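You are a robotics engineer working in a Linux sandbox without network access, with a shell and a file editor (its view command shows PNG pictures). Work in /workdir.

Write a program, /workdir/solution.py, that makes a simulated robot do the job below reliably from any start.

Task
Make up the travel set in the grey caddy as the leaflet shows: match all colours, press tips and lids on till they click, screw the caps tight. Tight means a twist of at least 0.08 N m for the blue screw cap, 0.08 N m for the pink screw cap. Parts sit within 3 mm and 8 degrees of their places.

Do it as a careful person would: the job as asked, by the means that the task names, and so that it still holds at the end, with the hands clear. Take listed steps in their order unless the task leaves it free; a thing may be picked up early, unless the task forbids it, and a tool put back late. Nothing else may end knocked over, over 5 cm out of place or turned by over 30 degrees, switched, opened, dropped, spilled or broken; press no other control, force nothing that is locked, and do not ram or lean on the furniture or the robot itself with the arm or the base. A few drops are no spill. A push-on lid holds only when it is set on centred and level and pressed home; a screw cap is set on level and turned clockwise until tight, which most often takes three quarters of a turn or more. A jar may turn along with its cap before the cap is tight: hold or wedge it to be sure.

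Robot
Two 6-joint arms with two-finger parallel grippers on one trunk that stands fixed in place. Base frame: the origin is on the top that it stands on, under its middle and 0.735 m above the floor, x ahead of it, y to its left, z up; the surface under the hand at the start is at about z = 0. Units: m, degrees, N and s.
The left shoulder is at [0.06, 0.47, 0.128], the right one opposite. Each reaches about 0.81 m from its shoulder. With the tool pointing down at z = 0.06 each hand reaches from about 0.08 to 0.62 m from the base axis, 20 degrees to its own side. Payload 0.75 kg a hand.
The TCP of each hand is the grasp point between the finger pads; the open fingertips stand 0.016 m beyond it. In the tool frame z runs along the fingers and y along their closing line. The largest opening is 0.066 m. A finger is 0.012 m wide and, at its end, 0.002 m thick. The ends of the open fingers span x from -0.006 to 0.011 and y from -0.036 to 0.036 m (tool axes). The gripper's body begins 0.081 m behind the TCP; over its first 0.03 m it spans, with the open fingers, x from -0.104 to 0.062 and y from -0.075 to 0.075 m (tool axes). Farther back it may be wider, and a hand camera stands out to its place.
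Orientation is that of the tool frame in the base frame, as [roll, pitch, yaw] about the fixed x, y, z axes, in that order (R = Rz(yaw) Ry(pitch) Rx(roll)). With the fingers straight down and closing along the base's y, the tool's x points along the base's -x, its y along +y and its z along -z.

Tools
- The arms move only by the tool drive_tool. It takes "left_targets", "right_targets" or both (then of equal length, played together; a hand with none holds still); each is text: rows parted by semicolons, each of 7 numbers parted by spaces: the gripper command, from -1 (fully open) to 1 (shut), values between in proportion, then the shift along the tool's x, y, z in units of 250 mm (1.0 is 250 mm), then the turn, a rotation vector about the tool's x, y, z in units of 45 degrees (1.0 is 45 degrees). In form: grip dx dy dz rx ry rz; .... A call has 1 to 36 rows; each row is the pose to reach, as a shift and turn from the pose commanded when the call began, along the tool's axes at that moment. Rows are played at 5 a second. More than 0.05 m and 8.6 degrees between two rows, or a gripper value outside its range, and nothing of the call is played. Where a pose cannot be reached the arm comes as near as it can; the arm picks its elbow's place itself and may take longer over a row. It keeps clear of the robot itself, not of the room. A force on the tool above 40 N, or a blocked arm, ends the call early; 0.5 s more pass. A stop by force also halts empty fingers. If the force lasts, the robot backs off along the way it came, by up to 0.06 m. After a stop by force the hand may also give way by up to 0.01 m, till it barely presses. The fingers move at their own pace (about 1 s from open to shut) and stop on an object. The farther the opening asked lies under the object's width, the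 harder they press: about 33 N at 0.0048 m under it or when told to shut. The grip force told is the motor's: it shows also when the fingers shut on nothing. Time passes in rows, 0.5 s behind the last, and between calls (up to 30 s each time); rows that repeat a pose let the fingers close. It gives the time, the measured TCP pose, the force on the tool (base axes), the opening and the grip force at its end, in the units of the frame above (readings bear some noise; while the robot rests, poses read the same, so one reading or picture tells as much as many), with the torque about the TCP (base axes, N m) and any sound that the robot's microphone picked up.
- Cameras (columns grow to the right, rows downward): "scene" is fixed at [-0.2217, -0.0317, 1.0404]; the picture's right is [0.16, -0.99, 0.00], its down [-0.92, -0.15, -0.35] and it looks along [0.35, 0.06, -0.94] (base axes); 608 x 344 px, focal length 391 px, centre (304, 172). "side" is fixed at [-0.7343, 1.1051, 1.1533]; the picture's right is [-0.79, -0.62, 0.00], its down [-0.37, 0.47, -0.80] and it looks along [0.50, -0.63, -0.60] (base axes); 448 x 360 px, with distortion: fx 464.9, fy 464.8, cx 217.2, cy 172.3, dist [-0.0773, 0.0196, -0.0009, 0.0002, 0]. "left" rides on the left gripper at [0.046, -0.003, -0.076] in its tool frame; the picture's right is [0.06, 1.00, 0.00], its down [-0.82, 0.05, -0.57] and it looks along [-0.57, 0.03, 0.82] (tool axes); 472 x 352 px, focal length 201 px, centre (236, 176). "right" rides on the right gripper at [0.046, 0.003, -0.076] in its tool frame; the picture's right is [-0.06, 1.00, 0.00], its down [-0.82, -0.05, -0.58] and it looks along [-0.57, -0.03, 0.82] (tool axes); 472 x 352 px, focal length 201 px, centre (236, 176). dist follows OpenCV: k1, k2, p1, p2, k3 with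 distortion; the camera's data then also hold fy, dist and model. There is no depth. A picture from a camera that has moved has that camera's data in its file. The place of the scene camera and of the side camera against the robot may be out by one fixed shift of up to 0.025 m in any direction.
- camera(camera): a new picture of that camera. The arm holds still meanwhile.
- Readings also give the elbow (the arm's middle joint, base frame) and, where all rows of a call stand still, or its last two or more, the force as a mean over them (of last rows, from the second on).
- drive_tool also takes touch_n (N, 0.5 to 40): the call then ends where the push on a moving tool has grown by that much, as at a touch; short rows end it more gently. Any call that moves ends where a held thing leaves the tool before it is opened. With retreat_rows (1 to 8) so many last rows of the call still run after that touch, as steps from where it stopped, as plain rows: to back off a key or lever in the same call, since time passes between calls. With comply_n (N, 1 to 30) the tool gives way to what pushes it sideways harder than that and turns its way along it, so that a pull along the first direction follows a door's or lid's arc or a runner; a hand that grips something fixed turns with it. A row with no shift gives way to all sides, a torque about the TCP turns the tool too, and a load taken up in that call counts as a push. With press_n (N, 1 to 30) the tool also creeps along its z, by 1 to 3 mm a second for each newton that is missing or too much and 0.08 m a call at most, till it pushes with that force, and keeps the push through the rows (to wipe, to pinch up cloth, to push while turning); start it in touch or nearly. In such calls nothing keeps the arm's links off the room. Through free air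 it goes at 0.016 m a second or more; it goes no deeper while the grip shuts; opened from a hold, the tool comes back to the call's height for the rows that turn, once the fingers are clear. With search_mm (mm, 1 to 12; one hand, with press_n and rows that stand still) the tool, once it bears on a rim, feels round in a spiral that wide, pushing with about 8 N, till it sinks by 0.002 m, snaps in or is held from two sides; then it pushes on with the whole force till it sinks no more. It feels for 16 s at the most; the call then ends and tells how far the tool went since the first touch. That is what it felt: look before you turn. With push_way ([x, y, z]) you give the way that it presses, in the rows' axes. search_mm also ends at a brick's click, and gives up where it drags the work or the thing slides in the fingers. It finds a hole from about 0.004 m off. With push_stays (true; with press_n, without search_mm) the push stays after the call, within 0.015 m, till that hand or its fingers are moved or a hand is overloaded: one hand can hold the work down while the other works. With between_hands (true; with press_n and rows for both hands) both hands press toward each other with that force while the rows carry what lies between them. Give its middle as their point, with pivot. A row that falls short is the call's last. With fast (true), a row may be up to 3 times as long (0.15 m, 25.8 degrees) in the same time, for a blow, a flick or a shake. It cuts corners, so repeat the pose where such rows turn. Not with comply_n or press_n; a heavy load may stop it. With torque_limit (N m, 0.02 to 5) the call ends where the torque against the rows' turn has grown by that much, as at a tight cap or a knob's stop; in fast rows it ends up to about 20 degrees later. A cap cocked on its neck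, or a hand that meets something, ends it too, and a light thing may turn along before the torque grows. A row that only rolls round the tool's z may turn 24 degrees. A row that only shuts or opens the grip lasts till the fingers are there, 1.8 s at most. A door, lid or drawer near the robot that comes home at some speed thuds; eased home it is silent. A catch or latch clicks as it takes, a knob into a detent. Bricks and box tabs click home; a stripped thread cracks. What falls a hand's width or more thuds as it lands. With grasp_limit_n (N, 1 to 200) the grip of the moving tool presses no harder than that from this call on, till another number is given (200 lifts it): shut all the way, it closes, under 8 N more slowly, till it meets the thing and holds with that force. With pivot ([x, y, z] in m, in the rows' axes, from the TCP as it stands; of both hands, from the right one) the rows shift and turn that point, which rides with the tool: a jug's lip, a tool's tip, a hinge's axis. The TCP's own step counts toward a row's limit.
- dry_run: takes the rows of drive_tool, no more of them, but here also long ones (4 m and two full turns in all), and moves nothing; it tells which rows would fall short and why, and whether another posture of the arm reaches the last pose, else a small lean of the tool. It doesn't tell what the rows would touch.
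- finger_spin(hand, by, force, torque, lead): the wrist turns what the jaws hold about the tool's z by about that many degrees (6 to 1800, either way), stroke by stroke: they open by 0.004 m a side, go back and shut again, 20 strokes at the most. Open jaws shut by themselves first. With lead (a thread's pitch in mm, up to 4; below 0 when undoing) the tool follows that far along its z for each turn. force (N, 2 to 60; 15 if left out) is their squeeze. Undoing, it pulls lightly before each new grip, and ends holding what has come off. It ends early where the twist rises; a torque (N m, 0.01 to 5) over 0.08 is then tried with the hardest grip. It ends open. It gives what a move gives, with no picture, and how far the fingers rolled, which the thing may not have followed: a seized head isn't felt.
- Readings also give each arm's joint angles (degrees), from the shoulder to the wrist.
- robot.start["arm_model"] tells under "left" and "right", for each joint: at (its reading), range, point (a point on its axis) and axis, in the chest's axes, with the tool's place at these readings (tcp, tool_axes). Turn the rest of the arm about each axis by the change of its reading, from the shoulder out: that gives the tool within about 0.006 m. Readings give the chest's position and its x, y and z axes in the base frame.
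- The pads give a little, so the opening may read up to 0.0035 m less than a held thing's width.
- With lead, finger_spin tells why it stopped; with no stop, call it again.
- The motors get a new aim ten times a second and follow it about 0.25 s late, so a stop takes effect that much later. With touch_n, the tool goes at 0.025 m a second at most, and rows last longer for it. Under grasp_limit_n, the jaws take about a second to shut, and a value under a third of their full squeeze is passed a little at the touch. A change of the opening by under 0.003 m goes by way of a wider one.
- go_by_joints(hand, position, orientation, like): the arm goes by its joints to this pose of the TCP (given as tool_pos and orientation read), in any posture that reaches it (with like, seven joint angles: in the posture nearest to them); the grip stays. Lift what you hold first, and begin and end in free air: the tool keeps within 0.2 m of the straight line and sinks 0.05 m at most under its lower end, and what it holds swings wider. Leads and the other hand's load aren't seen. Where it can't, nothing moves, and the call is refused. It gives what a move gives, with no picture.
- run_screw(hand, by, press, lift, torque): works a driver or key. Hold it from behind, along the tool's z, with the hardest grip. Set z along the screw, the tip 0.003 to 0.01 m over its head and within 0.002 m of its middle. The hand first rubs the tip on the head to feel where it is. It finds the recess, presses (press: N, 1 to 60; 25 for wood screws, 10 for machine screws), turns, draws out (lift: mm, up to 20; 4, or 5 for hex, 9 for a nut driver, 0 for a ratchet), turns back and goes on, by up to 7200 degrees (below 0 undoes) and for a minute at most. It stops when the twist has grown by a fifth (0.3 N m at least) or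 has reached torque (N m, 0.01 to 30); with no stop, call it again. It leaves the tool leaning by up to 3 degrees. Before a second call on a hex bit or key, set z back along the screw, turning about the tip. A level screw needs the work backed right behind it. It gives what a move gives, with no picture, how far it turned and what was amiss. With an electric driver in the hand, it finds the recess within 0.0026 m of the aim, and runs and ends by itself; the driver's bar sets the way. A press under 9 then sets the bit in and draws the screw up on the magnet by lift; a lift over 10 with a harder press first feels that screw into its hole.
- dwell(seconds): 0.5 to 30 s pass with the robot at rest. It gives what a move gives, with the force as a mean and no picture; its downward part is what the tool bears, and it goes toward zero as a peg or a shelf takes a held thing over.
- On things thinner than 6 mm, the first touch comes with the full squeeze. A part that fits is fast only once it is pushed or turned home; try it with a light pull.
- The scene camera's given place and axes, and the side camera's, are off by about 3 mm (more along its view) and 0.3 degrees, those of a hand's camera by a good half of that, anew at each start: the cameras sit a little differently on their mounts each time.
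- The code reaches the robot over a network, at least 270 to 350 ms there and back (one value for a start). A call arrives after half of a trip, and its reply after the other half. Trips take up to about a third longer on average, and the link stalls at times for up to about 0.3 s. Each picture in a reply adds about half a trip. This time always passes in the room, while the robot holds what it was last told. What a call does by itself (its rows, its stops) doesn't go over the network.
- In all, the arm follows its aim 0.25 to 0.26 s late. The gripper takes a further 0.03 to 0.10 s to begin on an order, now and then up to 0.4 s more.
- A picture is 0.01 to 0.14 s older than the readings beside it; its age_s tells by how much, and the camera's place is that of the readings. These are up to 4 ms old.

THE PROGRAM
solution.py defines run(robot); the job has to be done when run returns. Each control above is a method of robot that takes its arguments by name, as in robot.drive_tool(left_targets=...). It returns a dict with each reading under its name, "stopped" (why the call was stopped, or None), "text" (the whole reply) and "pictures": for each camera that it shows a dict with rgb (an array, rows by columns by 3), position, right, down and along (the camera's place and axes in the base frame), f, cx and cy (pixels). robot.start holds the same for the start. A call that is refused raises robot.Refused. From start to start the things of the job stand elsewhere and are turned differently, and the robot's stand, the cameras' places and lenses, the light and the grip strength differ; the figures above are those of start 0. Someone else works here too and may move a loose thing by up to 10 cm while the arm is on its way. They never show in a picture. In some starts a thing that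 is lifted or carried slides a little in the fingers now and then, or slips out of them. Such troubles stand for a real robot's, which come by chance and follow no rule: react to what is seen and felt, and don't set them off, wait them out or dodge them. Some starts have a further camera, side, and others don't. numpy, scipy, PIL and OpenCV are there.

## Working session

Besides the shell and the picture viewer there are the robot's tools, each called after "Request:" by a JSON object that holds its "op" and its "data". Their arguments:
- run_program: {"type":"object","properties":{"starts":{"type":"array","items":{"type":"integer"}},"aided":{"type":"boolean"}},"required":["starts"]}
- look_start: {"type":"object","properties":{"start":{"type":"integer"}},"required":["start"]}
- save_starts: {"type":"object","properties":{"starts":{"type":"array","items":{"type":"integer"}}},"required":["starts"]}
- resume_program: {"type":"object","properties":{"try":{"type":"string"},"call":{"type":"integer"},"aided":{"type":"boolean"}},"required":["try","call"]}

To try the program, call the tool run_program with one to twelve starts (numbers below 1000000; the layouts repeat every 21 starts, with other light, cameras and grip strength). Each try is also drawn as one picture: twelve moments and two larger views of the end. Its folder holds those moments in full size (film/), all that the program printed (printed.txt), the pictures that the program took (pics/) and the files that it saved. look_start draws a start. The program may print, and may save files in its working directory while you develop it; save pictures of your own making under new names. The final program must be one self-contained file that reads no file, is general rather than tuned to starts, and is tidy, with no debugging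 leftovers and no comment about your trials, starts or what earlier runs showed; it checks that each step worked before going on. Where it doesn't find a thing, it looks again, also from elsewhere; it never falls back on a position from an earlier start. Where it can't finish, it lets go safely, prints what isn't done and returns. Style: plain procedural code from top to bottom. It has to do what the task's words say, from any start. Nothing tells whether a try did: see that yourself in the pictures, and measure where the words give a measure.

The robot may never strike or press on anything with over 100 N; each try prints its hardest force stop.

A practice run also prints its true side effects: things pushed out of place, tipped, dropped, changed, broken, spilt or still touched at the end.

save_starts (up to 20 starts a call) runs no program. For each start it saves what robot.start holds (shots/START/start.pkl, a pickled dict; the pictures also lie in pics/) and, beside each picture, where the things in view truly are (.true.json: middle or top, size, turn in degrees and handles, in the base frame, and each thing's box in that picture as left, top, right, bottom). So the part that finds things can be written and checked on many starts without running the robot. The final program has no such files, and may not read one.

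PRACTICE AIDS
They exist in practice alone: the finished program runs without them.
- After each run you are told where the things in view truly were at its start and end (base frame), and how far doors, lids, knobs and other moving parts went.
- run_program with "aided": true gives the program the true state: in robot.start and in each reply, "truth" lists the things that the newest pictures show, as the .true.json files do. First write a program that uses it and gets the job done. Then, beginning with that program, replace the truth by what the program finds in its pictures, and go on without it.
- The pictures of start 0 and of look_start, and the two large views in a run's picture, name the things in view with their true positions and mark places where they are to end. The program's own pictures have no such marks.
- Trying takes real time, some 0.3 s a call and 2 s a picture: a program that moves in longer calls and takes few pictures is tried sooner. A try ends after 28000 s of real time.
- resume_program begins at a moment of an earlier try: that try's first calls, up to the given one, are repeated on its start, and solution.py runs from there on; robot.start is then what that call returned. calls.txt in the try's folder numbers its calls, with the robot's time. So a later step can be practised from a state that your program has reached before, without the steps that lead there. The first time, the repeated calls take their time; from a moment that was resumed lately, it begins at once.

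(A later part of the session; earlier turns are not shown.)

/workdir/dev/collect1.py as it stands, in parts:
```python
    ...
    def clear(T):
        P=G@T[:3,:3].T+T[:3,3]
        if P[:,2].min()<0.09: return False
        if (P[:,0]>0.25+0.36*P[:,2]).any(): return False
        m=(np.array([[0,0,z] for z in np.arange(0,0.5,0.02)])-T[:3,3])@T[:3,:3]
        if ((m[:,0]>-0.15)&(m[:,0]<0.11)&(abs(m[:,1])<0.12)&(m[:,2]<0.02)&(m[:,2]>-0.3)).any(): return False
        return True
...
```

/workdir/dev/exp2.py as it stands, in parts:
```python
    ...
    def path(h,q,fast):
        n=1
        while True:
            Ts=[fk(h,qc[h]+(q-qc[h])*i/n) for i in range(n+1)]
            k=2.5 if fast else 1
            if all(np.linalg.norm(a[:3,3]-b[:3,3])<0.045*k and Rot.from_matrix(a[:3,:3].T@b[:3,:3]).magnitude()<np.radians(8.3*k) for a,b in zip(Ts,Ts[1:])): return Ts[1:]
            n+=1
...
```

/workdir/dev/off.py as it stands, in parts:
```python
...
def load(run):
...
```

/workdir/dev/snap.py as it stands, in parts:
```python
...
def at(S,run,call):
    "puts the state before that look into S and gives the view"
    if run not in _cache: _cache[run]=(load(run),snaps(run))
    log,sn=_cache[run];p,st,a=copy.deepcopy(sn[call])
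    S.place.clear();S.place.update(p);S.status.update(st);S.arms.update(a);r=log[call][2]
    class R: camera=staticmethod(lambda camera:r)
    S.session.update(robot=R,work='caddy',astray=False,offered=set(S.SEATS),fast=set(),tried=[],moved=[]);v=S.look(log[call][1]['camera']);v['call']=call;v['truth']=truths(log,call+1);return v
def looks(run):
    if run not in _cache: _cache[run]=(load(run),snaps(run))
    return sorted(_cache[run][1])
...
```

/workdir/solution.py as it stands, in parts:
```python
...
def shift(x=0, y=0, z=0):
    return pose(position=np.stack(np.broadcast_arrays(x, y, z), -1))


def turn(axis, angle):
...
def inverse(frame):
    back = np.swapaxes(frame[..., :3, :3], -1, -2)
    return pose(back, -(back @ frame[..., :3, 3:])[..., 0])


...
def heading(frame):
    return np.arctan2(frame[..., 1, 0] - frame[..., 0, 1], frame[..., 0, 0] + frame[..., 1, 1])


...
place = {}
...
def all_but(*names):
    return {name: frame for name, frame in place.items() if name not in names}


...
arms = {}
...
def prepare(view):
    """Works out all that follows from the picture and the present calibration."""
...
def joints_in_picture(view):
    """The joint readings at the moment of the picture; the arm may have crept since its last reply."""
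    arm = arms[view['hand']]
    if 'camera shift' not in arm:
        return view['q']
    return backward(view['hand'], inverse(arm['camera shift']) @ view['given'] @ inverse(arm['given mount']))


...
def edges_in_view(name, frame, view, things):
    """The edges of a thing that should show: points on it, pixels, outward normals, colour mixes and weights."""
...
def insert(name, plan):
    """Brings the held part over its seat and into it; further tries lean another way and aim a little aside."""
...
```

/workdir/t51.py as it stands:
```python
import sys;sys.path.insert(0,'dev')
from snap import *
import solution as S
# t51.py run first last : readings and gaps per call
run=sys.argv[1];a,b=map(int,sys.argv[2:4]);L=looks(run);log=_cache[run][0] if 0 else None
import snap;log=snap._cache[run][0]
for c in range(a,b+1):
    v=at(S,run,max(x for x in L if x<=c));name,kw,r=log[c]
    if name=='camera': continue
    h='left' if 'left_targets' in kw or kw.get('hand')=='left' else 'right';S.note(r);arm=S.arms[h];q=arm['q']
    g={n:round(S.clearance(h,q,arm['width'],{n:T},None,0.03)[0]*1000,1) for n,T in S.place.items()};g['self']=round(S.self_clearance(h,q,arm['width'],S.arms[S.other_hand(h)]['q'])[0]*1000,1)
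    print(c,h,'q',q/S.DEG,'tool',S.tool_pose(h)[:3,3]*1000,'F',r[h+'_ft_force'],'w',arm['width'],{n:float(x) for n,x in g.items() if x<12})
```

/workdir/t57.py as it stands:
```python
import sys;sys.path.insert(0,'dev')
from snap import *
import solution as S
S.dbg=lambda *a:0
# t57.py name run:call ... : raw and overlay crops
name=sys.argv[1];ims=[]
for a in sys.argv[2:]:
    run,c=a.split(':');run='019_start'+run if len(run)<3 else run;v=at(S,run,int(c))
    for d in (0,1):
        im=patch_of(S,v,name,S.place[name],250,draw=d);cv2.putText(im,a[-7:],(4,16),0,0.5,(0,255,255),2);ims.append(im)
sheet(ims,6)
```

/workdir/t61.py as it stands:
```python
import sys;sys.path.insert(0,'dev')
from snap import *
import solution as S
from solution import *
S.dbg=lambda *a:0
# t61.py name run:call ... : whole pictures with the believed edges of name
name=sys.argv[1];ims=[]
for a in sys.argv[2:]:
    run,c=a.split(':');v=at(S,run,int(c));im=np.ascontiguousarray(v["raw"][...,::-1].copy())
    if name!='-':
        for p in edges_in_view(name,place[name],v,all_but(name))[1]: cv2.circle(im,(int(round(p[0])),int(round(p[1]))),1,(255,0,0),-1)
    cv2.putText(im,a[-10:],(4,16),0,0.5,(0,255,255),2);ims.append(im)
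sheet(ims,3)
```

```bash
cd /workdir && awk -F'[][ ]' '$2>=483 && $2<=630' runs/023_start17/dbg.txt | grep -v "trim\|caddy\|host" | cut -c1-200 | head -130
```

```text
[483 729]   in seat green lid 0.97 56.07 free 50.43 [0.2 0.1 -0.4 -2.2 -1.2 -0.4] [0.2 0.0 -1.1 -0.5 -0.3 -0.0]
[483 729] ==  white lid loose
[483 729] PLAN white lid cost=10.40 hand=right slant=-0.42 spin=0.52 opening=0.05 release=0.04 turn=5.50 (0 6.50 4 29) from [93.5 -338.4 8.1] 9.04
[485 733]   review white lid 0.81 38.64 [0.6 -1.2 2.5]
[487 735]   loose white lid 0.94 45.00 [0.9 1.0 2.4 1.3 -1.7 0.1] tilt 7.11
[489 737]   loose white lid 0.66 74.32 [-1.1 -2.4 -1.1 -11.1 5.2 0.0] tilt 19.32
[492 740]   loose white lid 0.51 82.34 [-0.1 -0.5 -1.4 -2.0 -0.5 0.4] tilt 20.93
[493 742]   gripped 28.10
[493 742]   hold [0.9 -0.0 3.4 -0.0 2.3 0.1]
[494 742]   held white lid 0.50 24.00 [-0.4 -0.0 -0.1 0.0 -0.0 0.0]
[497 748]   held white lid 0.37 18.00 [-0.4 0.0 -0.1 0.0 -0.0 0.0]
[497 748]   SLID 0.66 31.50 [-0.1 -0.6 1.7 -0.0 -0.0 0.0]
[497 748]   way [-0.1 -1.0 0.0] [0.1 1.0 -0.0]
[500 752]   held white lid 0.78 37.50 [-0.0 -0.1 0.0 -0.0 0.0 -0.0]
[502 755]   hover [1.4 0.3 4.8 0.3 7.1 0.1]
[503 757]   dip [0.8 -0.4 3.9 -0.2 7.4 -0.4] 9.90
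[504 758]   slide [-0.8 -0.0 4.6 -0.3 7.3 0.2] 7.30
[505 760]   straight [-1.7 0.1 5.0 -0.3 0.6 -0.4] 12.00
[506 762]   sink [-1.7 0.2 4.7 -0.2 1.1 -0.3] 16.90
[509 765]   held white lid 0.59 28.50 [0.1 -0.2 -0.0 -0.0 -0.0 -0.0]
[509 765]   hover [1.8 0.1 5.4 -0.5 6.8 0.3]
[510 767]   dip [1.6 0.3 3.6 -0.3 7.1 -0.2] 7.20
[511 769]   slide [-0.9 -0.1 4.2 0.2 7.5 0.3] 6.70
[512 771]   straight [-1.6 0.1 4.7 -0.2 0.9 0.3] 9.80
[513 772]   sink [-1.5 0.1 4.4 -0.5 0.9 -0.2] 14.40
[516 775]   held white lid 0.72 34.50 [-0.1 -0.1 -0.0 0.0 -0.0 -0.0]
[518 778]   hover [2.4 -0.5 4.9 0.1 6.8 0.0]
[519 780]   dip [0.4 -0.8 3.8 -0.2 7.6 -0.1] 11.70
[520 782]   slide [-0.7 -0.2 4.3 0.4 7.5 0.6] 7.30
[521 784]   straight [-1.9 0.5 4.8 -0.3 1.2 0.0] 10.00
[522 785]   sink [-2.0 0.6 4.7 -0.2 1.0 0.2] 12.10
[525 788]   held white lid 0.69 33.00 [-0.2 -0.1 -0.0 -0.0 0.0 -0.0]
[529 793]   hover [2.1 0.6 4.8 0.3 7.1 0.1]
[530 795]   dip [2.0 0.3 4.3 -0.5 7.3 -0.2] 14.40
[531 797]   slide [0.5 -0.1 5.2 -0.0 7.5 0.5] 13.20
[532 799]   straight [0.2 0.1 5.4 -0.4 0.6 0.1] 11.20
[533 800]   sink [0.4 0.4 4.9 -0.2 0.6 -0.2] 16.90
[536 803]   held white lid 0.75 36.00 [-0.2 -0.1 -0.0 0.0 -0.0 -0.0]
[537 805]   hover [2.2 0.4 5.0 0.0 7.0 0.0]
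[538 806]   dip [1.2 -0.0 3.6 0.1 7.6 -0.2] 6.10
[539 808]   slide [-1.5 0.2 3.9 0.1 7.5 0.3] 3.50
[540 810]   straight [-2.3 0.9 4.3 0.1 1.0 -0.0] 4.70
[541 812]   sink [-2.4 0.9 4.2 -0.0 1.1 -0.2] 9.80
[544 814]   held white lid 0.69 33.00 [-0.2 -0.1 -0.0 -0.0 -0.0 -0.0]
[548 820]   EARLY 4.45 6.80
[549 821] TROUBLE white lid the white lid does not go in
[552 827]   held white lid 0.34 16.50 [0.3 -0.3 0.0 0.0 0.0 0.0]
[552 827]   SLID 0.56 27.00 [0.2 0.9 2.7 0.1 0.0 -0.0]
[555 832]   down [-0.9 1.1 2.1 -0.0 -0.1 -0.1] 1.50
[556 833]   down [-0.9 1.3 0.0 -0.0 -0.1 -0.1] 2.70
[560 838]   review white lid 0.86 54.72 [-0.4 1.7 2.6]
[560 838] ==  white lid loose
[560 838] PLAN white lid cost=5.55 hand=right slant=-0.21 spin=0.26 opening=0.05 release=0.04 turn=3.67 (0 6.50 4 29) from [93.7 -338.6 12.8] 20.50
[562 840]   review white lid 0.75 50.30 [0.0 0.2 1.0]
[564 842]   loose white lid 0.92 53.85 [-0.6 0.6 0.3 3.6 3.0 -1.5] tilt 18.44
[566 844]   loose white lid 0.58 66.95 [-0.4 -0.5 -3.8 2.0 1.1 -0.7] tilt 17.66
[571 849]   MOVED 30.02 50.28
[571 849]   loose white lid 0.85 50.28 [-0.7 1.6 1.6 14.8 4.0 -3.8] tilt 16.79
[572 851]   gripped 28.30
[572 851]   hold [-1.1 0.0 -0.9 -0.2 -14.1 0.5]
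[573 851]   held white lid 0.62 30.00 [-0.5 0.1 -0.1 0.0 0.0 0.0]
[576 856]   held white lid 0.53 25.50 [-0.2 -0.3 -0.1 -0.0 0.0 -0.0]
[576 856]   way [-0.1 -1.0 0.0] [0.1 1.0 -0.0]
[579 860]   held white lid 0.75 36.00 [-0.4 -0.1 -0.1 0.0 0.0 0.0]
[580 862]   hover [1.8 0.1 6.0 0.1 7.0 -0.1]
[581 864]   dip [3.8 1.0 -1.8 -0.2 6.7 -0.2] 3.60
[582 865]   slide [1.3 1.7 -1.8 -0.3 6.7 -0.2] 3.30
[583 867]   straight [0.5 1.8 -2.7 -0.1 -0.1 -0.2] 3.50
[584 869]   sink [0.6 1.7 -3.0 -0.1 -0.1 -0.2] 6.90
[587 872]   held white lid 0.69 33.00 [-0.3 -0.0 -0.0 0.0 0.0 0.0]
[591 877]   hover [1.5 0.8 6.0 0.2 7.0 -0.1]
[592 879]   dip [3.0 0.7 -1.9 -0.2 6.8 -0.6] 7.00
[593 880]   slide [2.3 0.8 -1.5 -0.3 6.9 -0.6] 2.40
[594 882]   straight [1.9 1.4 -3.0 -0.7 0.2 -0.6] 3.80
[595 884]   sink [2.1 1.8 -3.1 -0.4 0.1 -0.8] 5.80
[598 887]   held white lid 0.87 42.00 [-0.3 -0.0 -0.1 0.0 0.0 0.0]
[602 892]   hover [2.9 1.3 4.2 0.0 6.9 -0.1]
[603 894]   dip [3.2 2.0 -0.4 -0.1 6.8 -0.5] 2.60
[604 896]   slide [-1.3 1.5 -0.6 -0.4 7.1 -0.3] 0.30
[605 898]   straight [-2.8 0.4 -0.8 -0.3 0.8 0.1] -0.20
[606 900]   sink [-2.3 0.5 -2.6 -0.2 0.6 -0.2] 1.50
[609 902]   held white lid 0.75 36.00 [-0.1 -0.1 -0.1 0.0 0.0 0.0]
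[609 902]   SLID 0.80 62.39 [-2.0 2.5 0.7 21.2 19.8 1.9]
[609 902] TROUBLE white lid the right arm cannot reach there
[612 908]   held white lid 0.79 62.32 [0.3 0.0 -0.0 0.0 0.0 0.1]
[614 912]    > drive_tool stopped in row 4 (right hand): the force on the tool passed its limit at 60 N (the readings are from after the stop); the commanded pose is now the measured one
[614 912]   while putting back: the right arm was stopped: stopped in row 4 (right hand): the force on the tool passed its limit at 60 N (the readings are from after the stop); the commanded pose is n
[618 915]   held white lid 0.70 54.81 [0.3 -0.0 -0.0 0.0 0.0 0.1]
[620 919]    > drive_tool stopped in row 3 (right hand): the force on the tool passed its limit at 46 N (the readings are from after the stop); the commanded pose is now the measured one
[620 919]   while putting back: the right arm was stopped: stopped in row 3 (right hand): the force on the tool passed its limit at 46 N (the readings are from after the stop); the commanded pose is n
[622 922] ==  white lid lost
[626 926]   hunt white lid [96.6 -332.7 17.6] ([94.1 -336.6 15.8] 0.96 0.68 55.46 1)
[629 929]   hunt white lid [96.6 -332.7 17.6] ([92.2 -337.5 12.5] 0.97 0.88 122.06 2)
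[629 929] ==  white lid loose
[629 929] PLAN white lid cost=11.74 hand=right slant=-0.84 spin=2.62 opening=0.05 release=0.04 turn=-1.57 stop=[360.0 -420.0 0.0 0.0] (0 6.50 4 29) from [92.2 -337.5 12.5] 22.81
```

```bash
cd /workdir && export OMP_NUM_THREADS=1 OPENBLAS_NUM_THREADS=1; ls *.py; cat dev/aid.py | head -70; grep -n "truth\|TRUE" runs/023_start17/dbg.txt | sed -n 1,30p | cut -c1-200; python t57.py "white lid" 023_start17:485 023_start17:487 023_start17:489 023_start17:492 023_start17:494 023_start17:500 023_start17:560 023_start17:571 023_start17:609
```

```text
crop.py
mock.py
mont.py
solution.py
t1.py
t10.py
t11.py
t12.py
t13.py
t14.py
t15.py
t16.py
t17.py
t18.py
t19.py
t2.py
t20.py
t21.py
t22.py
t23.py
t24.py
t25.py
t26.py
t27.py
t28.py
t29.py
t3.py
t30.py
t31.py
t32.py
t33.py
t34.py
t35.py
t36.py
t37.py
t38.py
t39.py
t4.py
t40.py
t41.py
t42.py
t43.py
t44.py
t45.py
t46.py
t47.py
t5.py
t50.py
t51.py
t52.py
t53.py
t54.py
t55.py
t56.py
t57.py
t58.py
t59.py
t6.py
t60.py
t61.py
t62.py
t63.py
t64.py
t65.py
t66.py
t67.py
t68.py
t69.py
t7.py
t70.py
t71.py
t72.py
t73.py
t74.py
t75.py
t76.py
t77.py
t78.py
t79.py
t8.py
t80.py
t9.py
truth.py

NAMES={'travel caddy':'caddy','flat lens case':'case','pocket mirror':'mirror','lens applicator':'applicator','travel set leaflet':'leaflet','first travel set parts board':'left board','second travel set parts board':'right board'}
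def short(n): return NAMES.get(n) or n.split()[0]+' '+n.split()[-1]
def all_truth():
    d={}
    for e in _out[1] if _out else ():
        for t in e[2].get('truth') or []: d[short(t['name'])]=t
    return d
def rel(name,plan,way=np.array([1.,0,0])):
    o=offset(place[name],mouth_of(name,plan));A=np.array([way,np.cross(UP,way),[0,0,1]]);return np.r_[A@o[:3]/MM,A@o[3:]/DEG]
def dbg_truth(name):
    tr=all_truth()
    if name in tr and 'caddy' in tr:
        c=tr['caddy'];t=tr[name];p=mapped(inverse(shift(*c['centre'][:2],0)@turn(Z,c['yaw']*DEG)),np.array(t['centre'],float))/MM
        dbg('  TRUTH',name,status[name],'in caddy',p[:2],t['foot_top_z'],'yaw',t['yaw']-c['yaw'],'tilt',t.get('tilt',0))
def dbg_checkpoint(tag):
    if not _out: return
    dbg('CHECKPOINT',tag,'call',len(_out[1])-1)
    _pickle.dump((arms,place,status,{k:v for k,v in session.items() if k not in('robot',)}),open('ck_%s.pkl'%tag.replace(' ','_'),'wb'))
def restore(robot,run,tag):
    a,p,st,s=_pickle.load(open('/workdir/runs/%s/ck_%s.pkl'%(run,tag.replace(' ','_')),'rb'))
    arms.update(a);place.clear();place.update(p);status.update(st);session.update(s,robot=robot)
```

View /workdir/v/a.png

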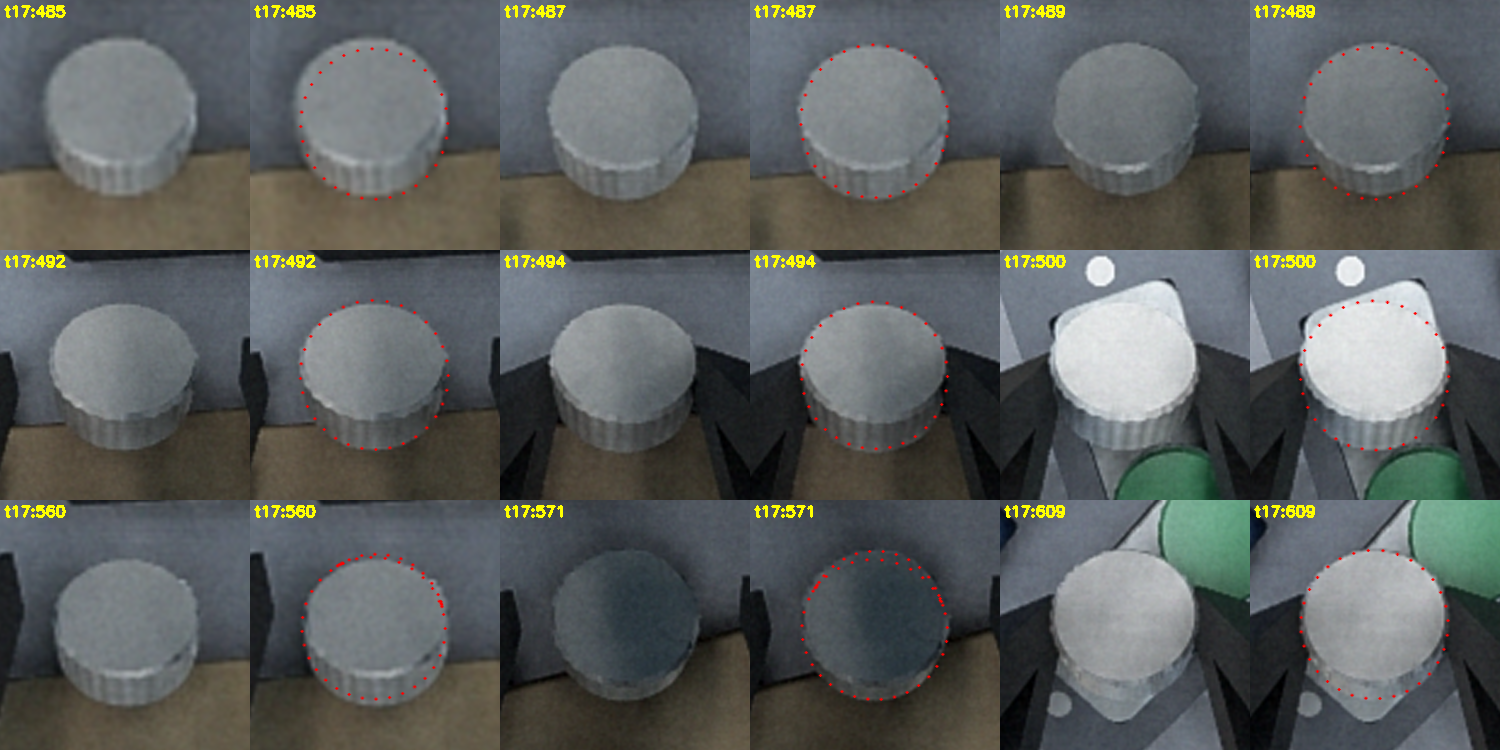

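```bash
cd /workdir && export OMP_NUM_THREADS=1 OPENBLAS_NUM_THREADS=1; cat > tt.py <<'E'
import pickle,sys
NAMES={'travel caddy':'caddy','flat lens case':'case','pocket mirror':'mirror','lens applicator':'applicator','travel set leaflet':'leaflet','first travel set parts board':'left board','second travel set parts board':'right board'}
def short(n): return NAMES.get(n) or n.split()[0]+' '+n.split()[-1]
log=pickle.load(open('runs/%s/log.pkl'%sys.argv[1],'rb'))[0]
last=None
for i,e in enumerate(log):
    for t in e[2].get('truth') or []:
        if short(t['name'])==sys.argv[2]:
            s=([round(v*1000) for v in t['centre']],round(t['yaw']),round(t.get('tilt',0)),t['foot_top_z'])
            if s!=last and (len(sys.argv)<4 or int(sys.argv[3])<=i<=int(sys.argv[4])): print(i,s)
            last=s
E
python tt.py 023_start17 "white lid" | head -30; python tt.py 023_start13 "blue bottle" | head -20; python tt.py 023_start10 "leaflet"|head
```

```text
0 ([94, -338, 11], -166, 23, [-0.001, 0.024])
493 ([94, -338, 11], -166, 22, [-0.001, 0.024])
495 ([93, -338, 39], -166, 22, [0.027, 0.051])
496 ([126, 11, 111], -3, 36, [0.094, 0.128])
498 ([126, 11, 65], -3, 36, [0.048, 0.082])
499 ([126, 11, 51], -3, 36, [0.035, 0.068])
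501 ([127, 13, 50], -2, 35, [0.034, 0.067])
502 ([128, 13, 50], -2, 35, [0.033, 0.066])
503 ([127, 13, 49], -3, 35, [0.032, 0.066])
504 ([128, 15, 49], -2, 36, [0.033, 0.066])
505 ([128, 17, 50], -5, 42, [0.032, 0.068])
506 ([128, 16, 50], -5, 42, [0.032, 0.067])
507 ([127, 16, 51], -6, 43, [0.034, 0.069])
508 ([126, 13, 50], -4, 36, [0.034, 0.067])
509 ([126, 13, 50], -3, 36, [0.034, 0.067])
510 ([126, 13, 49], -4, 36, [0.032, 0.065])
511 ([127, 15, 49], -3, 36, [0.033, 0.065])
512 ([128, 17, 50], -5, 42, [0.032, 0.067])
514 ([128, 17, 54], -6, 42, [0.036, 0.071])
515 ([125, 12, 52], -3, 36, [0.036, 0.069])
516 ([125, 12, 52], -3, 36, [0.035, 0.069])
517 ([127, 12, 50], -3, 36, [0.034, 0.067])
518 ([126, 11, 49], -3, 37, [0.033, 0.066])
519 ([126, 13, 48], -3, 36, [0.032, 0.065])
520 ([127, 14, 49], -2, 36, [0.032, 0.066])
521 ([128, 16, 50], -5, 42, [0.032, 0.067])
522 ([128, 16, 49], -5, 42, [0.032, 0.067])
523 ([127, 15, 52], -5, 42, [0.034, 0.07])
524 ([127, 17, 52], -4, 36, [0.035, 0.068])
526 ([127, 17, 51], -4, 36, [0.035, 0.068])
0 ([271, 225, 31], -177, 48, [-0.001, 0.062])
57 ([270, 224, 31], -178, 48, [-0.001, 0.062])
59 ([269, 226, 60], -177, 48, [0.028, 0.092])
60 ([222, 312, 24], 78, 90, [0.005, 0.042])
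74 ([223, 311, 24], 78, 90, [0.005, 0.042])
132 ([223, 312, 24], 78, 90, [0.006, 0.042])
133 ([224, 311, 24], 79, 90, [0.005, 0.042])
435 ([223, 312, 24], 79, 90, [0.005, 0.042])
0 ([392, 43, 133], -92, 0, [0.0, 0.265])
85 ([389, 36, 133], -91, 0, [0.0, 0.265])
232 ([390, 36, 133], -92, 0, [0.0, 0.265])
234 ([394, 36, 133], -93, 0, [0.0, 0.265])
236 ([397, 35, 133], -93, 0, [0.0, 0.265])
```

```bash
cd /workdir && export OMP_NUM_THREADS=1 OPENBLAS_NUM_THREADS=1; python t51.py 023_start17 609 621 | cut -c1-220; python tt.py 023_start17 "white lid" 609 625; python t61.py - 023_start17:612 023_start17:618
```

```text
610 right q [ 88.41  38.88  59.77 -14.    94.52 -39.83] tool [122.42  16.02  91.28] F [0.3, -0.7, -1.8] w 0.0281 {'white lid': -0.4}
611 right q [ 71.53   3.96 123.47   4.4  109.92 -13.87] tool [  96.28 -324.74  132.04] F [-0.1, -0.1, -0.1] w 0.0281 {'white lid': -0.4}
613 right q [ 71.18  17.51 127.54   4.15  92.13 -15.01] tool [  97.55 -324.66   41.22] F [-0.1, -1.9, 13.4] w 0.0281 {'table': 10.7, 'right board': 2.7, 'mirror': 3.3, 'white lid': -0.6}
614 right q [ 71.05  17.41 127.6    4.05  91.91 -15.67] tool [  98.25 -324.66   40.83] F [-0.9, -0.6, 4.6] w 0.0281 {'table': 11.2, 'right board': 3.2, 'mirror': 2.8, 'white lid': -0.6}
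615 right q [ 71.05  17.41 127.6    4.05  91.91 -15.67] tool [  98.25 -324.66   40.83] F [0.3, -1.5, 0.9] w 0.0281 {'table': 11.2, 'right board': 3.2, 'mirror': 2.8, 'white lid': -0.6}
616 right q [ 71.04  17.45 127.55   4.05  91.91 -15.67] tool [  98.34 -324.46   40.73] F [-0.7, -1.9, 1.0] w 0.0281 {'table': 11.1, 'right board': 3.1, 'mirror': 2.7, 'white lid': -0.6}
617 right q [ 71.07   3.91 122.79   4.19 109.98 -14.49] tool [  99.16 -322.11  133.15] F [-0.6, 0.0, -1.8] w 0.0281 {'white lid': -0.6}
619 right q [ 70.84  17.03 126.8    4.07  93.   -15.64] tool [  99.82 -321.52   45.1 ] F [0.7, 1.3, 0.9] w 0.0281 {'right board': 7.7, 'mirror': 1.6, 'white lid': -0.6}
620 right q [ 70.9   17.86 126.86   3.98  92.17 -15.89] tool [  99.92 -321.64   40.43] F [-0.3, -1.5, 5.4] w 0.0281 {'table': 10.9, 'right board': 2.9, 'mirror': 1.1, 'white lid': -0.6}
621 right q [ 70.9   17.85 126.86   3.98  92.19 -15.88] tool [  99.92 -321.64   40.53] F [0.1, -0.2, 1.9] w 0.0403 {'table': 11.0, 'right board': 3.0, 'mirror': 1.1, 'white lid': 5.5}
610 ([127, 13, 81], -114, 31, [0.065, 0.096])
611 ([93, -335, 127], -162, 15, [0.117, 0.137])
613 ([94, -334, 36], -162, 15, [0.026, 0.046])
614 ([95, -334, 35], -162, 16, [0.025, 0.046])
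617 ([96, -332, 128], -162, 15, [0.118, 0.138])
619 ([96, -331, 40], -162, 16, [0.029, 0.05])
620 ([96, -331, 35], -162, 16, [0.025, 0.045])
621 ([92, -336, 11], -164, 25, [-0.002, 0.025])
```

```bash
cd /workdir && export OMP_NUM_THREADS=1 OPENBLAS_NUM_THREADS=1; awk -F'[][ ]' '$2>=70 && $2<=86 || $2>=225 && $2<=237' runs/023_start10/dbg.txt | grep -v "trim\|host" | cut -c1-200 | head -50; python t51.py 023_start10 76 86 | cut -c1-220;  python t51.py 023_start10 229 237 | cut -c1-220; cat t51.py
```

```text
[72 120]   review blue bottle 0.96 97.94 [-0.2 0.8 -1.5]
[72 120]   TRUTH blue bottle loose in caddy [-305.4 261.3] (0.00 0.03) yaw 213.00 tilt 90
[72 120] ==  blue bottle loose
[72 120] PLAN blue bottle cost=2.06 hand=left slant=0.84 spin=4.71 opening=0.04 release=0.04 turn=0.00 (0 38 7 26) from [339.8 360.8 11.4] 90.04
[74 125]   review blue bottle 0.94 79.15 [-0.8 -0.4 -1.3]
[74 125]   review pink tip 0.85 32.30 [0.3 0.7 -0.4]
[74 125]   review blue cap 1.00 54.60 [-0.8 -0.9 -1.8]
[76 127]   loose blue bottle 0.92 97.98 [-0.1 -0.4 0.7 0.2 -0.1 0.1] tilt 89.95
[78 129]   loose blue bottle 0.91 197.11 [0.2 0.0 0.2 -0.0 0.0 0.0] tilt 90.00
[81 132]   loose blue bottle 0.83 262.41 [0.1 0.1 0.2 0.1 -0.1 -0.0] tilt 89.91
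[82 134]   gripped 24.90
[82 134]   hold [-0.1 0.0 -0.3 -0.0 -0.1 0.0]
[83 134]   held blue bottle 0.94 87.51 [0.1 -0.0 -0.1 -0.0 0.1 -0.1]
[86 142]   held blue bottle 0.93 86.30 [0.0 -0.2 -0.1 -0.0 0.2 0.2]
[86 142]   caddy False 0.99 149.73 [-0.6 0.5 -0.4 -0.1 -0.1 0.3]
[86 142]   way [0.8 -0.6 0.0] [0.2 -1.0 -0.0]
[225 356]    > drive_tool heard: snap
[225 356]   press 7.00 [-1.4 1.6 -6.2 0.7 -0.5 -1.1] 12.00
[229 360]   caddy False 0.50 8.68 [-2.1 -2.6 -0.9 -0.1 -0.0 0.4]
[229 360]   TRUTH blue tip done in caddy [-56.1 24.0] (0.07 0.09) yaw 77.00 tilt 0
[229 360] CHECKPOINT blue tip call 229
[229 360] ==  blue cap loose
[229 360] PLAN blue cap cost=3.93 hand=left slant=-1.26 spin=3.14 opening=0.04 release=0.03 turn=1.05 (0 19 4 23) from [261.4 251.7 10.0] 89.95
[231 370]   review blue cap 1.00 65.73 [-0.4 1.7 0.2]
[231 370]   review applicator 1.00 47.54 [-0.3 0.4 -0.6]
[233 372]   loose blue cap 1.00 72.78 [-0.1 -0.4 -0.3 0.0 0.3 -0.0] tilt 90.02
[235 374]   loose blue cap 1.00 149.61 [0.1 -0.1 0.2 0.0 0.0 -0.1] tilt 90.06
77 left q [  4.05  24.01 108.18  23.32  79.    28.95] tool [357.22 375.48  26.08] F [1.8, 0.7, 0.3] w 0.0438 {'blue bottle': 8.8}
79 left q [  4.84  24.52 110.07  24.02  76.88  28.48] tool [349.82 370.09  15.97] F [2.0, -0.3, -0.1] w 0.0438 {'table': 2.5, 'blue bottle': 8.5}
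80 left q [  5.1   24.58 110.05  24.29  76.93  28.53] tool [349.51 367.92  16.12] F [1.4, 0.5, -0.1] w 0.0438 {'table': 2.6, 'blue bottle': 8.2}
82 left q [  5.19  24.52 110.1   24.25  76.84  28.93] tool [349.29 367.62  16.1 ] F [0.4, 0.1, 0.1] w 0.0249 {'table': 2.6, 'blue bottle': -1.2}
84 left q [  5.28  21.28 108.48  23.72  81.73  31.67] tool [350.16 367.71  45.53] F [-0.6, 0.7, -1.8] w 0.0249 {'blue bottle': -0.4}
85 left q [  59.91   24.48   86.57   41.92   97.14 -118.29] tool [143.21  81.5  151.61] F [-1.3, 2.8, 0.0] w 0.0249 {'blue bottle': -0.4}
230 left q [  40.92    3.35  108.3     7.67   79.88 -145.52] tool [275.9  252.48 122.66] F [-0.6, 0.5, -2.0] w 0.0405 {}
232 left q [  40.95    8.7   114.15    7.87   68.66 -148.36] tool [277.22 252.57  61.7 ] F [-0.7, -0.3, 2.6] w 0.0405 {}
234 left q [  41.59   10.55  116.99    8.56   63.8  -148.73] tool [271.03 251.87  38.03] F [-0.1, -0.2, 2.7] w 0.0405 {'blue cap': 10.8}
236 left q [  42.37   12.28  118.63    9.04   60.82 -149.53] tool [264.8  250.97  21.15] F [-0.4, 0.0, 2.9] w 0.0405 {'table': 3.6, 'leaflet': 10.8, 'blue cap': 7.5}
237 left q [  42.19   12.24  118.67    8.72   60.99 -149.45] tool [265.41 252.88  21.23] F [1.2, -1.2, -0.9] w 0.0405 {'table': 3.6, 'leaflet': 10.4, 'blue cap': 8.7}
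import sys;sys.path.insert(0,'dev')
from snap import *
import solution as S
# t51.py run first last : readings and gaps per call
run=sys.argv[1];a,b=map(int,sys.argv[2:4]);L=looks(run);log=_cache[run][0] if 0 else None
import snap;log=snap._cache[run][0]
for c in range(a,b+1):
    v=at(S,run,max(x for x in L if x<=c));name,kw,r=log[c]
    if name=='camera': continue
    h='left' if 'left_targets' in kw or kw.get('hand')=='left' else 'right';S.note(r);arm=S.arms[h];q=arm['q']
    g={n:round(S.clearance(h,q,arm['width'],{n:T},None,0.03)[0]*1000,1) for n,T in S.place.items()};g['self']=round(S.self_clearance(h,q,arm['width'],S.arms[S.other_hand(h)]['q'])[0]*1000,1)
    print(c,h,'q',q/S.DEG,'tool',S.tool_pose(h)[:3,3]*1000,'F',r[h+'_ft_force'],'w',arm['width'],{n:float(x) for n,x in g.items() if x<12})
```

```bash
cd /workdir && export OMP_NUM_THREADS=1 OPENBLAS_NUM_THREADS=1; cat > t81.py <<'E'
import sys,glob,pickle;sys.path.insert(0,'dev')
import numpy as np
import solution as S
np.set_printoptions(precision=1,suppress=True)
for d in sorted(glob.glob('runs/02[123]_*')):
    try: a,p,st,s=pickle.load(open(d+'/ck_survey.pkl','rb'))
    except Exception: continue
    log=pickle.load(open(d+'/log.pkl','rb'))[0]
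    tr=[t for e in log for t in (e[2].get('truth') or []) if 'leaflet' in t['name']]
    if not tr: continue
    t=tr[0];base=p['leaflet']@S.inverse(S.LEAFLET_PANEL)
    T=S.shift(*t['centre'][:2],0)@S.turn(2,t['yaw']*S.DEG)
    o=S.inverse(T)@base
    c=[t for t in log[0][2]['truth'] if 'caddy' in t['name']][0]
    print(d,'err in leaflet frame',o[:3,3]*1000,round(S.heading(o)/S.DEG,1),'caddy err',(p['caddy'][:2,3]-c['centre'][:2])*1000,'moved',np.round((np.array(tr[-1]['centre'])-t['centre'])*1000),t.get('size'))
E
python t81.py
```

```text
runs/021_start10 err in leaflet frame [-0.4  4.8 -1.8] -1.2 caddy err [-3.8  2.8] moved [0. 0. 0.] [0.42, 0.193, 0.265]
runs/021_start2 err in leaflet frame [ 0.2  1.3 -1.5] -0.6 caddy err [ 2.2 -1.6] moved [0. 0. 0.] [0.42, 0.193, 0.265]
runs/021_start4 err in leaflet frame [-4.   4.6 -0.4] -0.8 caddy err [3.6 3.7] moved [0. 0. 0.] [0.42, 0.193, 0.265]
runs/021_start5 err in leaflet frame [ 0.2 -1.5 -2. ] 0.3 caddy err [-0.2 -1.2] moved [0. 0. 0.] [0.42, 0.193, 0.265]
runs/021_start6 err in leaflet frame [-1.2 -5.2 -1.3] -0.5 caddy err [-3.8 -1.1] moved [0. 0. 0.] [0.42, 0.193, 0.265]
runs/021_start7 err in leaflet frame [-2.2 -3.3 -1.2] 0.1 caddy err [-2.8  1.2] moved [0. 0. 0.] [0.42, 0.193, 0.265]
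runs/022_start1 err in leaflet frame [-0.1 -0.5 -2.1] -0.1 caddy err [ 0.9 -0.1] moved [0. 0. 0.] [0.42, 0.193, 0.265]
runs/022_start11 err in leaflet frame [-4.9 -0.6 -1.6] 0.4 caddy err [1.  0.2] moved [0. 0. 0.] [0.42, 0.193, 0.265]
runs/022_start12 err in leaflet frame [-0.3  0.8 -2.2] -0.3 caddy err [ 1.6 -2.2] moved [0. 0. 0.] [0.42, 0.193, 0.265]
runs/022_start13 err in leaflet frame [ 0.8  2.9 -1.6] 0.1 caddy err [ 3.9 -1.1] moved [0. 0. 0.] [0.42, 0.193, 0.265]
runs/022_start8 err in leaflet frame [ 4.1  2.4 -1.7] -0.2 caddy err [ 4.2 -3.7] moved [0. 0. 0.] [0.42, 0.193, 0.265]
runs/022_start9 err in leaflet frame [-2.4  5.1 -0.6] 0.0 caddy err [3.8 1.5] moved [0. 0. 0.] [0.42, 0.193, 0.265]
runs/023_start10 err in leaflet frame [ 2.6  9.7 -1.2] -3.0 caddy err [-3.4  2.9] moved [ 5. -8.  0.] [0.42, 0.193, 0.265]
runs/023_start13 err in leaflet frame [ 0.4  2.3 -2. ] 0.1 caddy err [ 3.4 -0.8] moved [0. 0. 0.] [0.42, 0.193, 0.265]
runs/023_start14 err in leaflet frame [ 2.5  5.8 -0.7] -0.9 caddy err [ 5.2 -1.5] moved [0. 0. 0.] [0.42, 0.193, 0.265]
runs/023_start15 err in leaflet frame [ 0.8  0.6 -0.9] -1.1 caddy err [1.8 1.7] moved [0. 0. 0.] [0.42, 0.193, 0.265]
runs/023_start16 err in leaflet frame [ 1.9  6.  -3. ] -1.2 caddy err [ 5.1 -0.4] moved [0. 0. 0.] [0.42, 0.193, 0.265]
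runs/023_start17 err in leaflet frame [ 1.1 -0.3 -2.5] 0.2 caddy err [ 0.1 -1.5] moved [0. 0. 0.] [0.42, 0.193, 0.265]
runs/023_start18 err in leaflet frame [ 1.8 -7.5 -0. ] -0.1 caddy err [-6.4 -1.4] moved [0. 0. 0.] [0.42, 0.193, 0.265]
runs/023_start19 err in leaflet frame [-1.9  4.5 -0.7] -0.3 caddy err [3.7 1.2] moved [0. 0. 0.] [0.42, 0.193, 0.265]
runs/023_start5 err in leaflet frame [ 0.3 -1.4 -2.1] 0.3 caddy err [-0.1 -1.4] moved [0. 0. 0.] [0.42, 0.193, 0.265]
runs/023_start8 err in leaflet frame [ 3.4  2.6 -1.6] -0.3 caddy err [ 4.2 -3.2] moved [0. 0. 0.] [0.42, 0.193, 0.265]
```

```bash
cd /workdir && export OMP_NUM_THREADS=1 OPENBLAS_NUM_THREADS=1; ls runs/023_start10/film | head -20; python t61.py leaflet 023_start10:231 023_start10:233 023_start10:235 023_start10:74
```

```text
00_0s.png
01_38s.png
02_66s.png
03_125s.png
04_181s.png
05_227s.png
06_317s.png
07_395s.png
08_542s.png
09_747s.png
10_830s.png
11_927s.png
```

View /workdir/v/a.png

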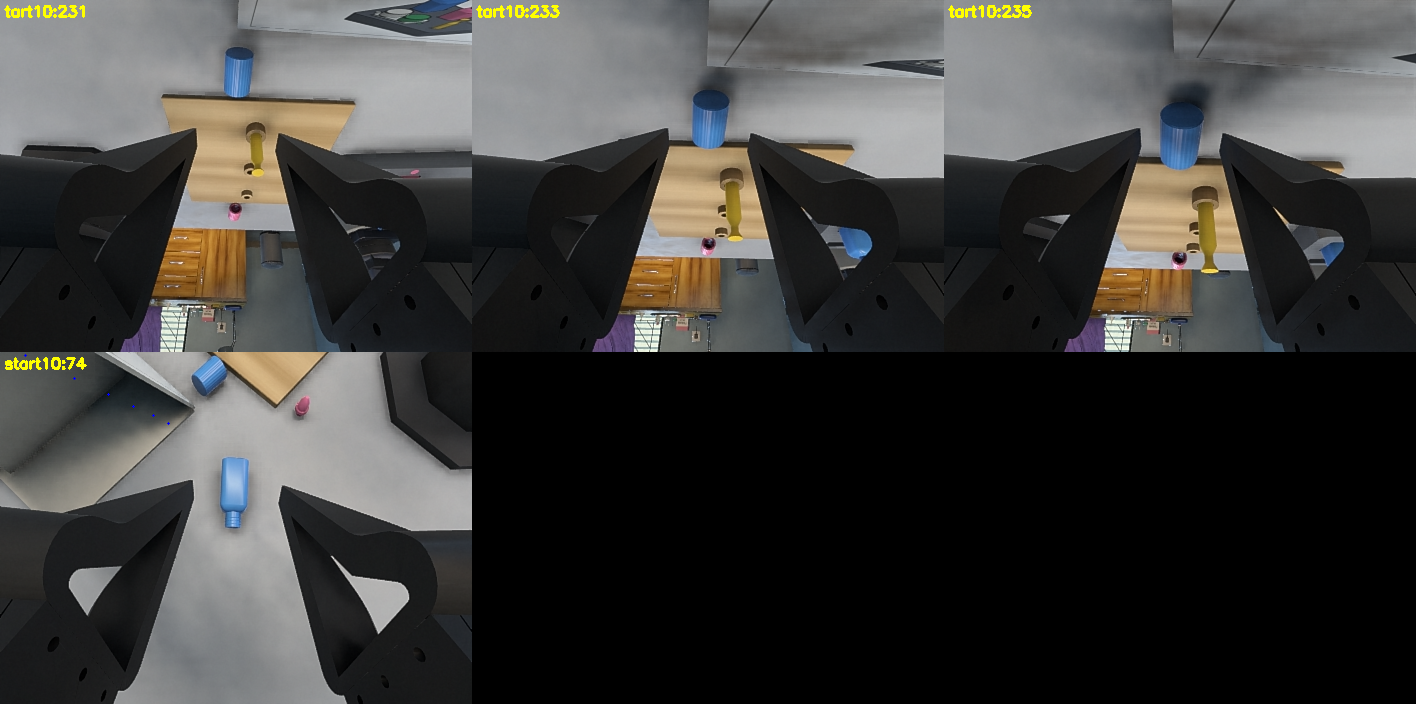

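```bash
cd /workdir && export OMP_NUM_THREADS=1 OPENBLAS_NUM_THREADS=1; cat dev/snap.py; cat t61.py; cat > t82.py <<'E'
import sys,glob,pickle;sys.path.insert(0,'dev')
from snap import *
import solution as S
import numpy as np,cv2
np.set_printoptions(precision=1,suppress=True)
run=sys.argv[1]
L=looks(run)[:14]
views=[at(S,run,c) for c in L]
a,p,st,s=pickle.load(open('runs/'+run+'/ck_survey.pkl','rb'));S.arms.update(a);S.place.clear();S.place.update(p)
ims=[]
for v in views:
    v['q']=S.joints_in_picture(v);S.prepare(v)
    pts,px,n,mix,sz=S.edges_in_view('leaflet',p['leaflet'],v,S.all_but('leaflet'))
    if len(px)<3: continue
    im=v['raw'].copy()
    for q in px: cv2.circle(im,tuple(np.round(q).astype(int)),1,(255,0,0),-1)
    ims.append(im)
while len(ims)%3: ims.append(ims[0]*0)
cv2.imwrite('v/a.png',np.vstack([np.hstack(ims[i:i+3]) for i in range(0,len(ims),3)])[...,::-1])
E
python t82.py 023_start10
```

```text
"State before each look of a run: from snap.pkl, or by replaying the log through the run's own program."
import copy,importlib.util,os,pickle,sys
sys.path.insert(0,'/workdir/dev')
from off import *
def snaps(run,program='/tmp/sol_mock.py'):
    f='/workdir/runs/%s/snap.pkl'%run
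    if not os.path.exists(f):
        log=load(run);refs=pickle.load(open('runs/%s/log.pkl'%run,'rb'))[1]
        spec=importlib.util.spec_from_file_location('old',program);O=importlib.util.module_from_spec(spec);spec.loader.exec_module(O)
        O.dbg=lambda *a:0;out={}
        class R:
            class Refused(Exception): pass
            start=log[0][2];k=0
            def __getattr__(s,name):
                def call(**kw):
                    if refs and refs[0][0]==s.k+1 and refs[0][1]==name: raise s.Refused(refs.pop(0)[2])
                    s.k+=1;assert log[s.k][0]==name,(s.k,name,log[s.k][0])
                    if name=='camera': out[s.k]=copy.deepcopy((O.place,O.status,O.arms))
                    return log[s.k][2]
                return call
        try: O._job(R())
        except AssertionError as e: print('diverged',e)
        pickle.dump(out,open(f,'wb'))
    return pickle.load(open(f,'rb'))
_cache={}
def at(S,run,call):
    "puts the state before that look into S and gives the view"
    if run not in _cache: _cache[run]=(load(run),snaps(run))
    log,sn=_cache[run];p,st,a=copy.deepcopy(sn[call])
    S.place.clear();S.place.update(p);S.status.update(st);S.arms.update(a);r=log[call][2]
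    class R: camera=staticmethod(lambda camera:r)
    S.session.update(robot=R,work='caddy',astray=False,offered=set(S.SEATS),fast=set(),tried=[],moved=[]);v=S.look(log[call][1]['camera']);v['call']=call;v['truth']=truths(log,call+1);return v
def looks(run):
    if run not in _cache: _cache[run]=(load(run),snaps(run))
    return sorted(_cache[run][1])
if __name__=='__main__':
    for run in sys.argv[1:]: print(run,len(snaps(run)))
import sys;sys.path.insert(0,'dev')
from snap import *
import solution as S
from solution import *
S.dbg=lambda *a:0
# t61.py name run:call ... : whole pictures with the believed edges of name
name=sys.argv[1];ims=[]
for a in sys.argv[2:]:
    run,c=a.split(':');v=at(S,run,int(c));im=np.ascontiguousarray(v["raw"][...,::-1].copy())
    if name!='-':
        for p in edges_in_view(name,place[name],v,all_but(name))[1]: cv2.circle(im,(int(round(p[0])),int(round(p[1]))),1,(255,0,0),-1)
    cv2.putText(im,a[-10:],(4,16),0,0.5,(0,255,255),2);ims.append(im)
sheet(ims,3)
```

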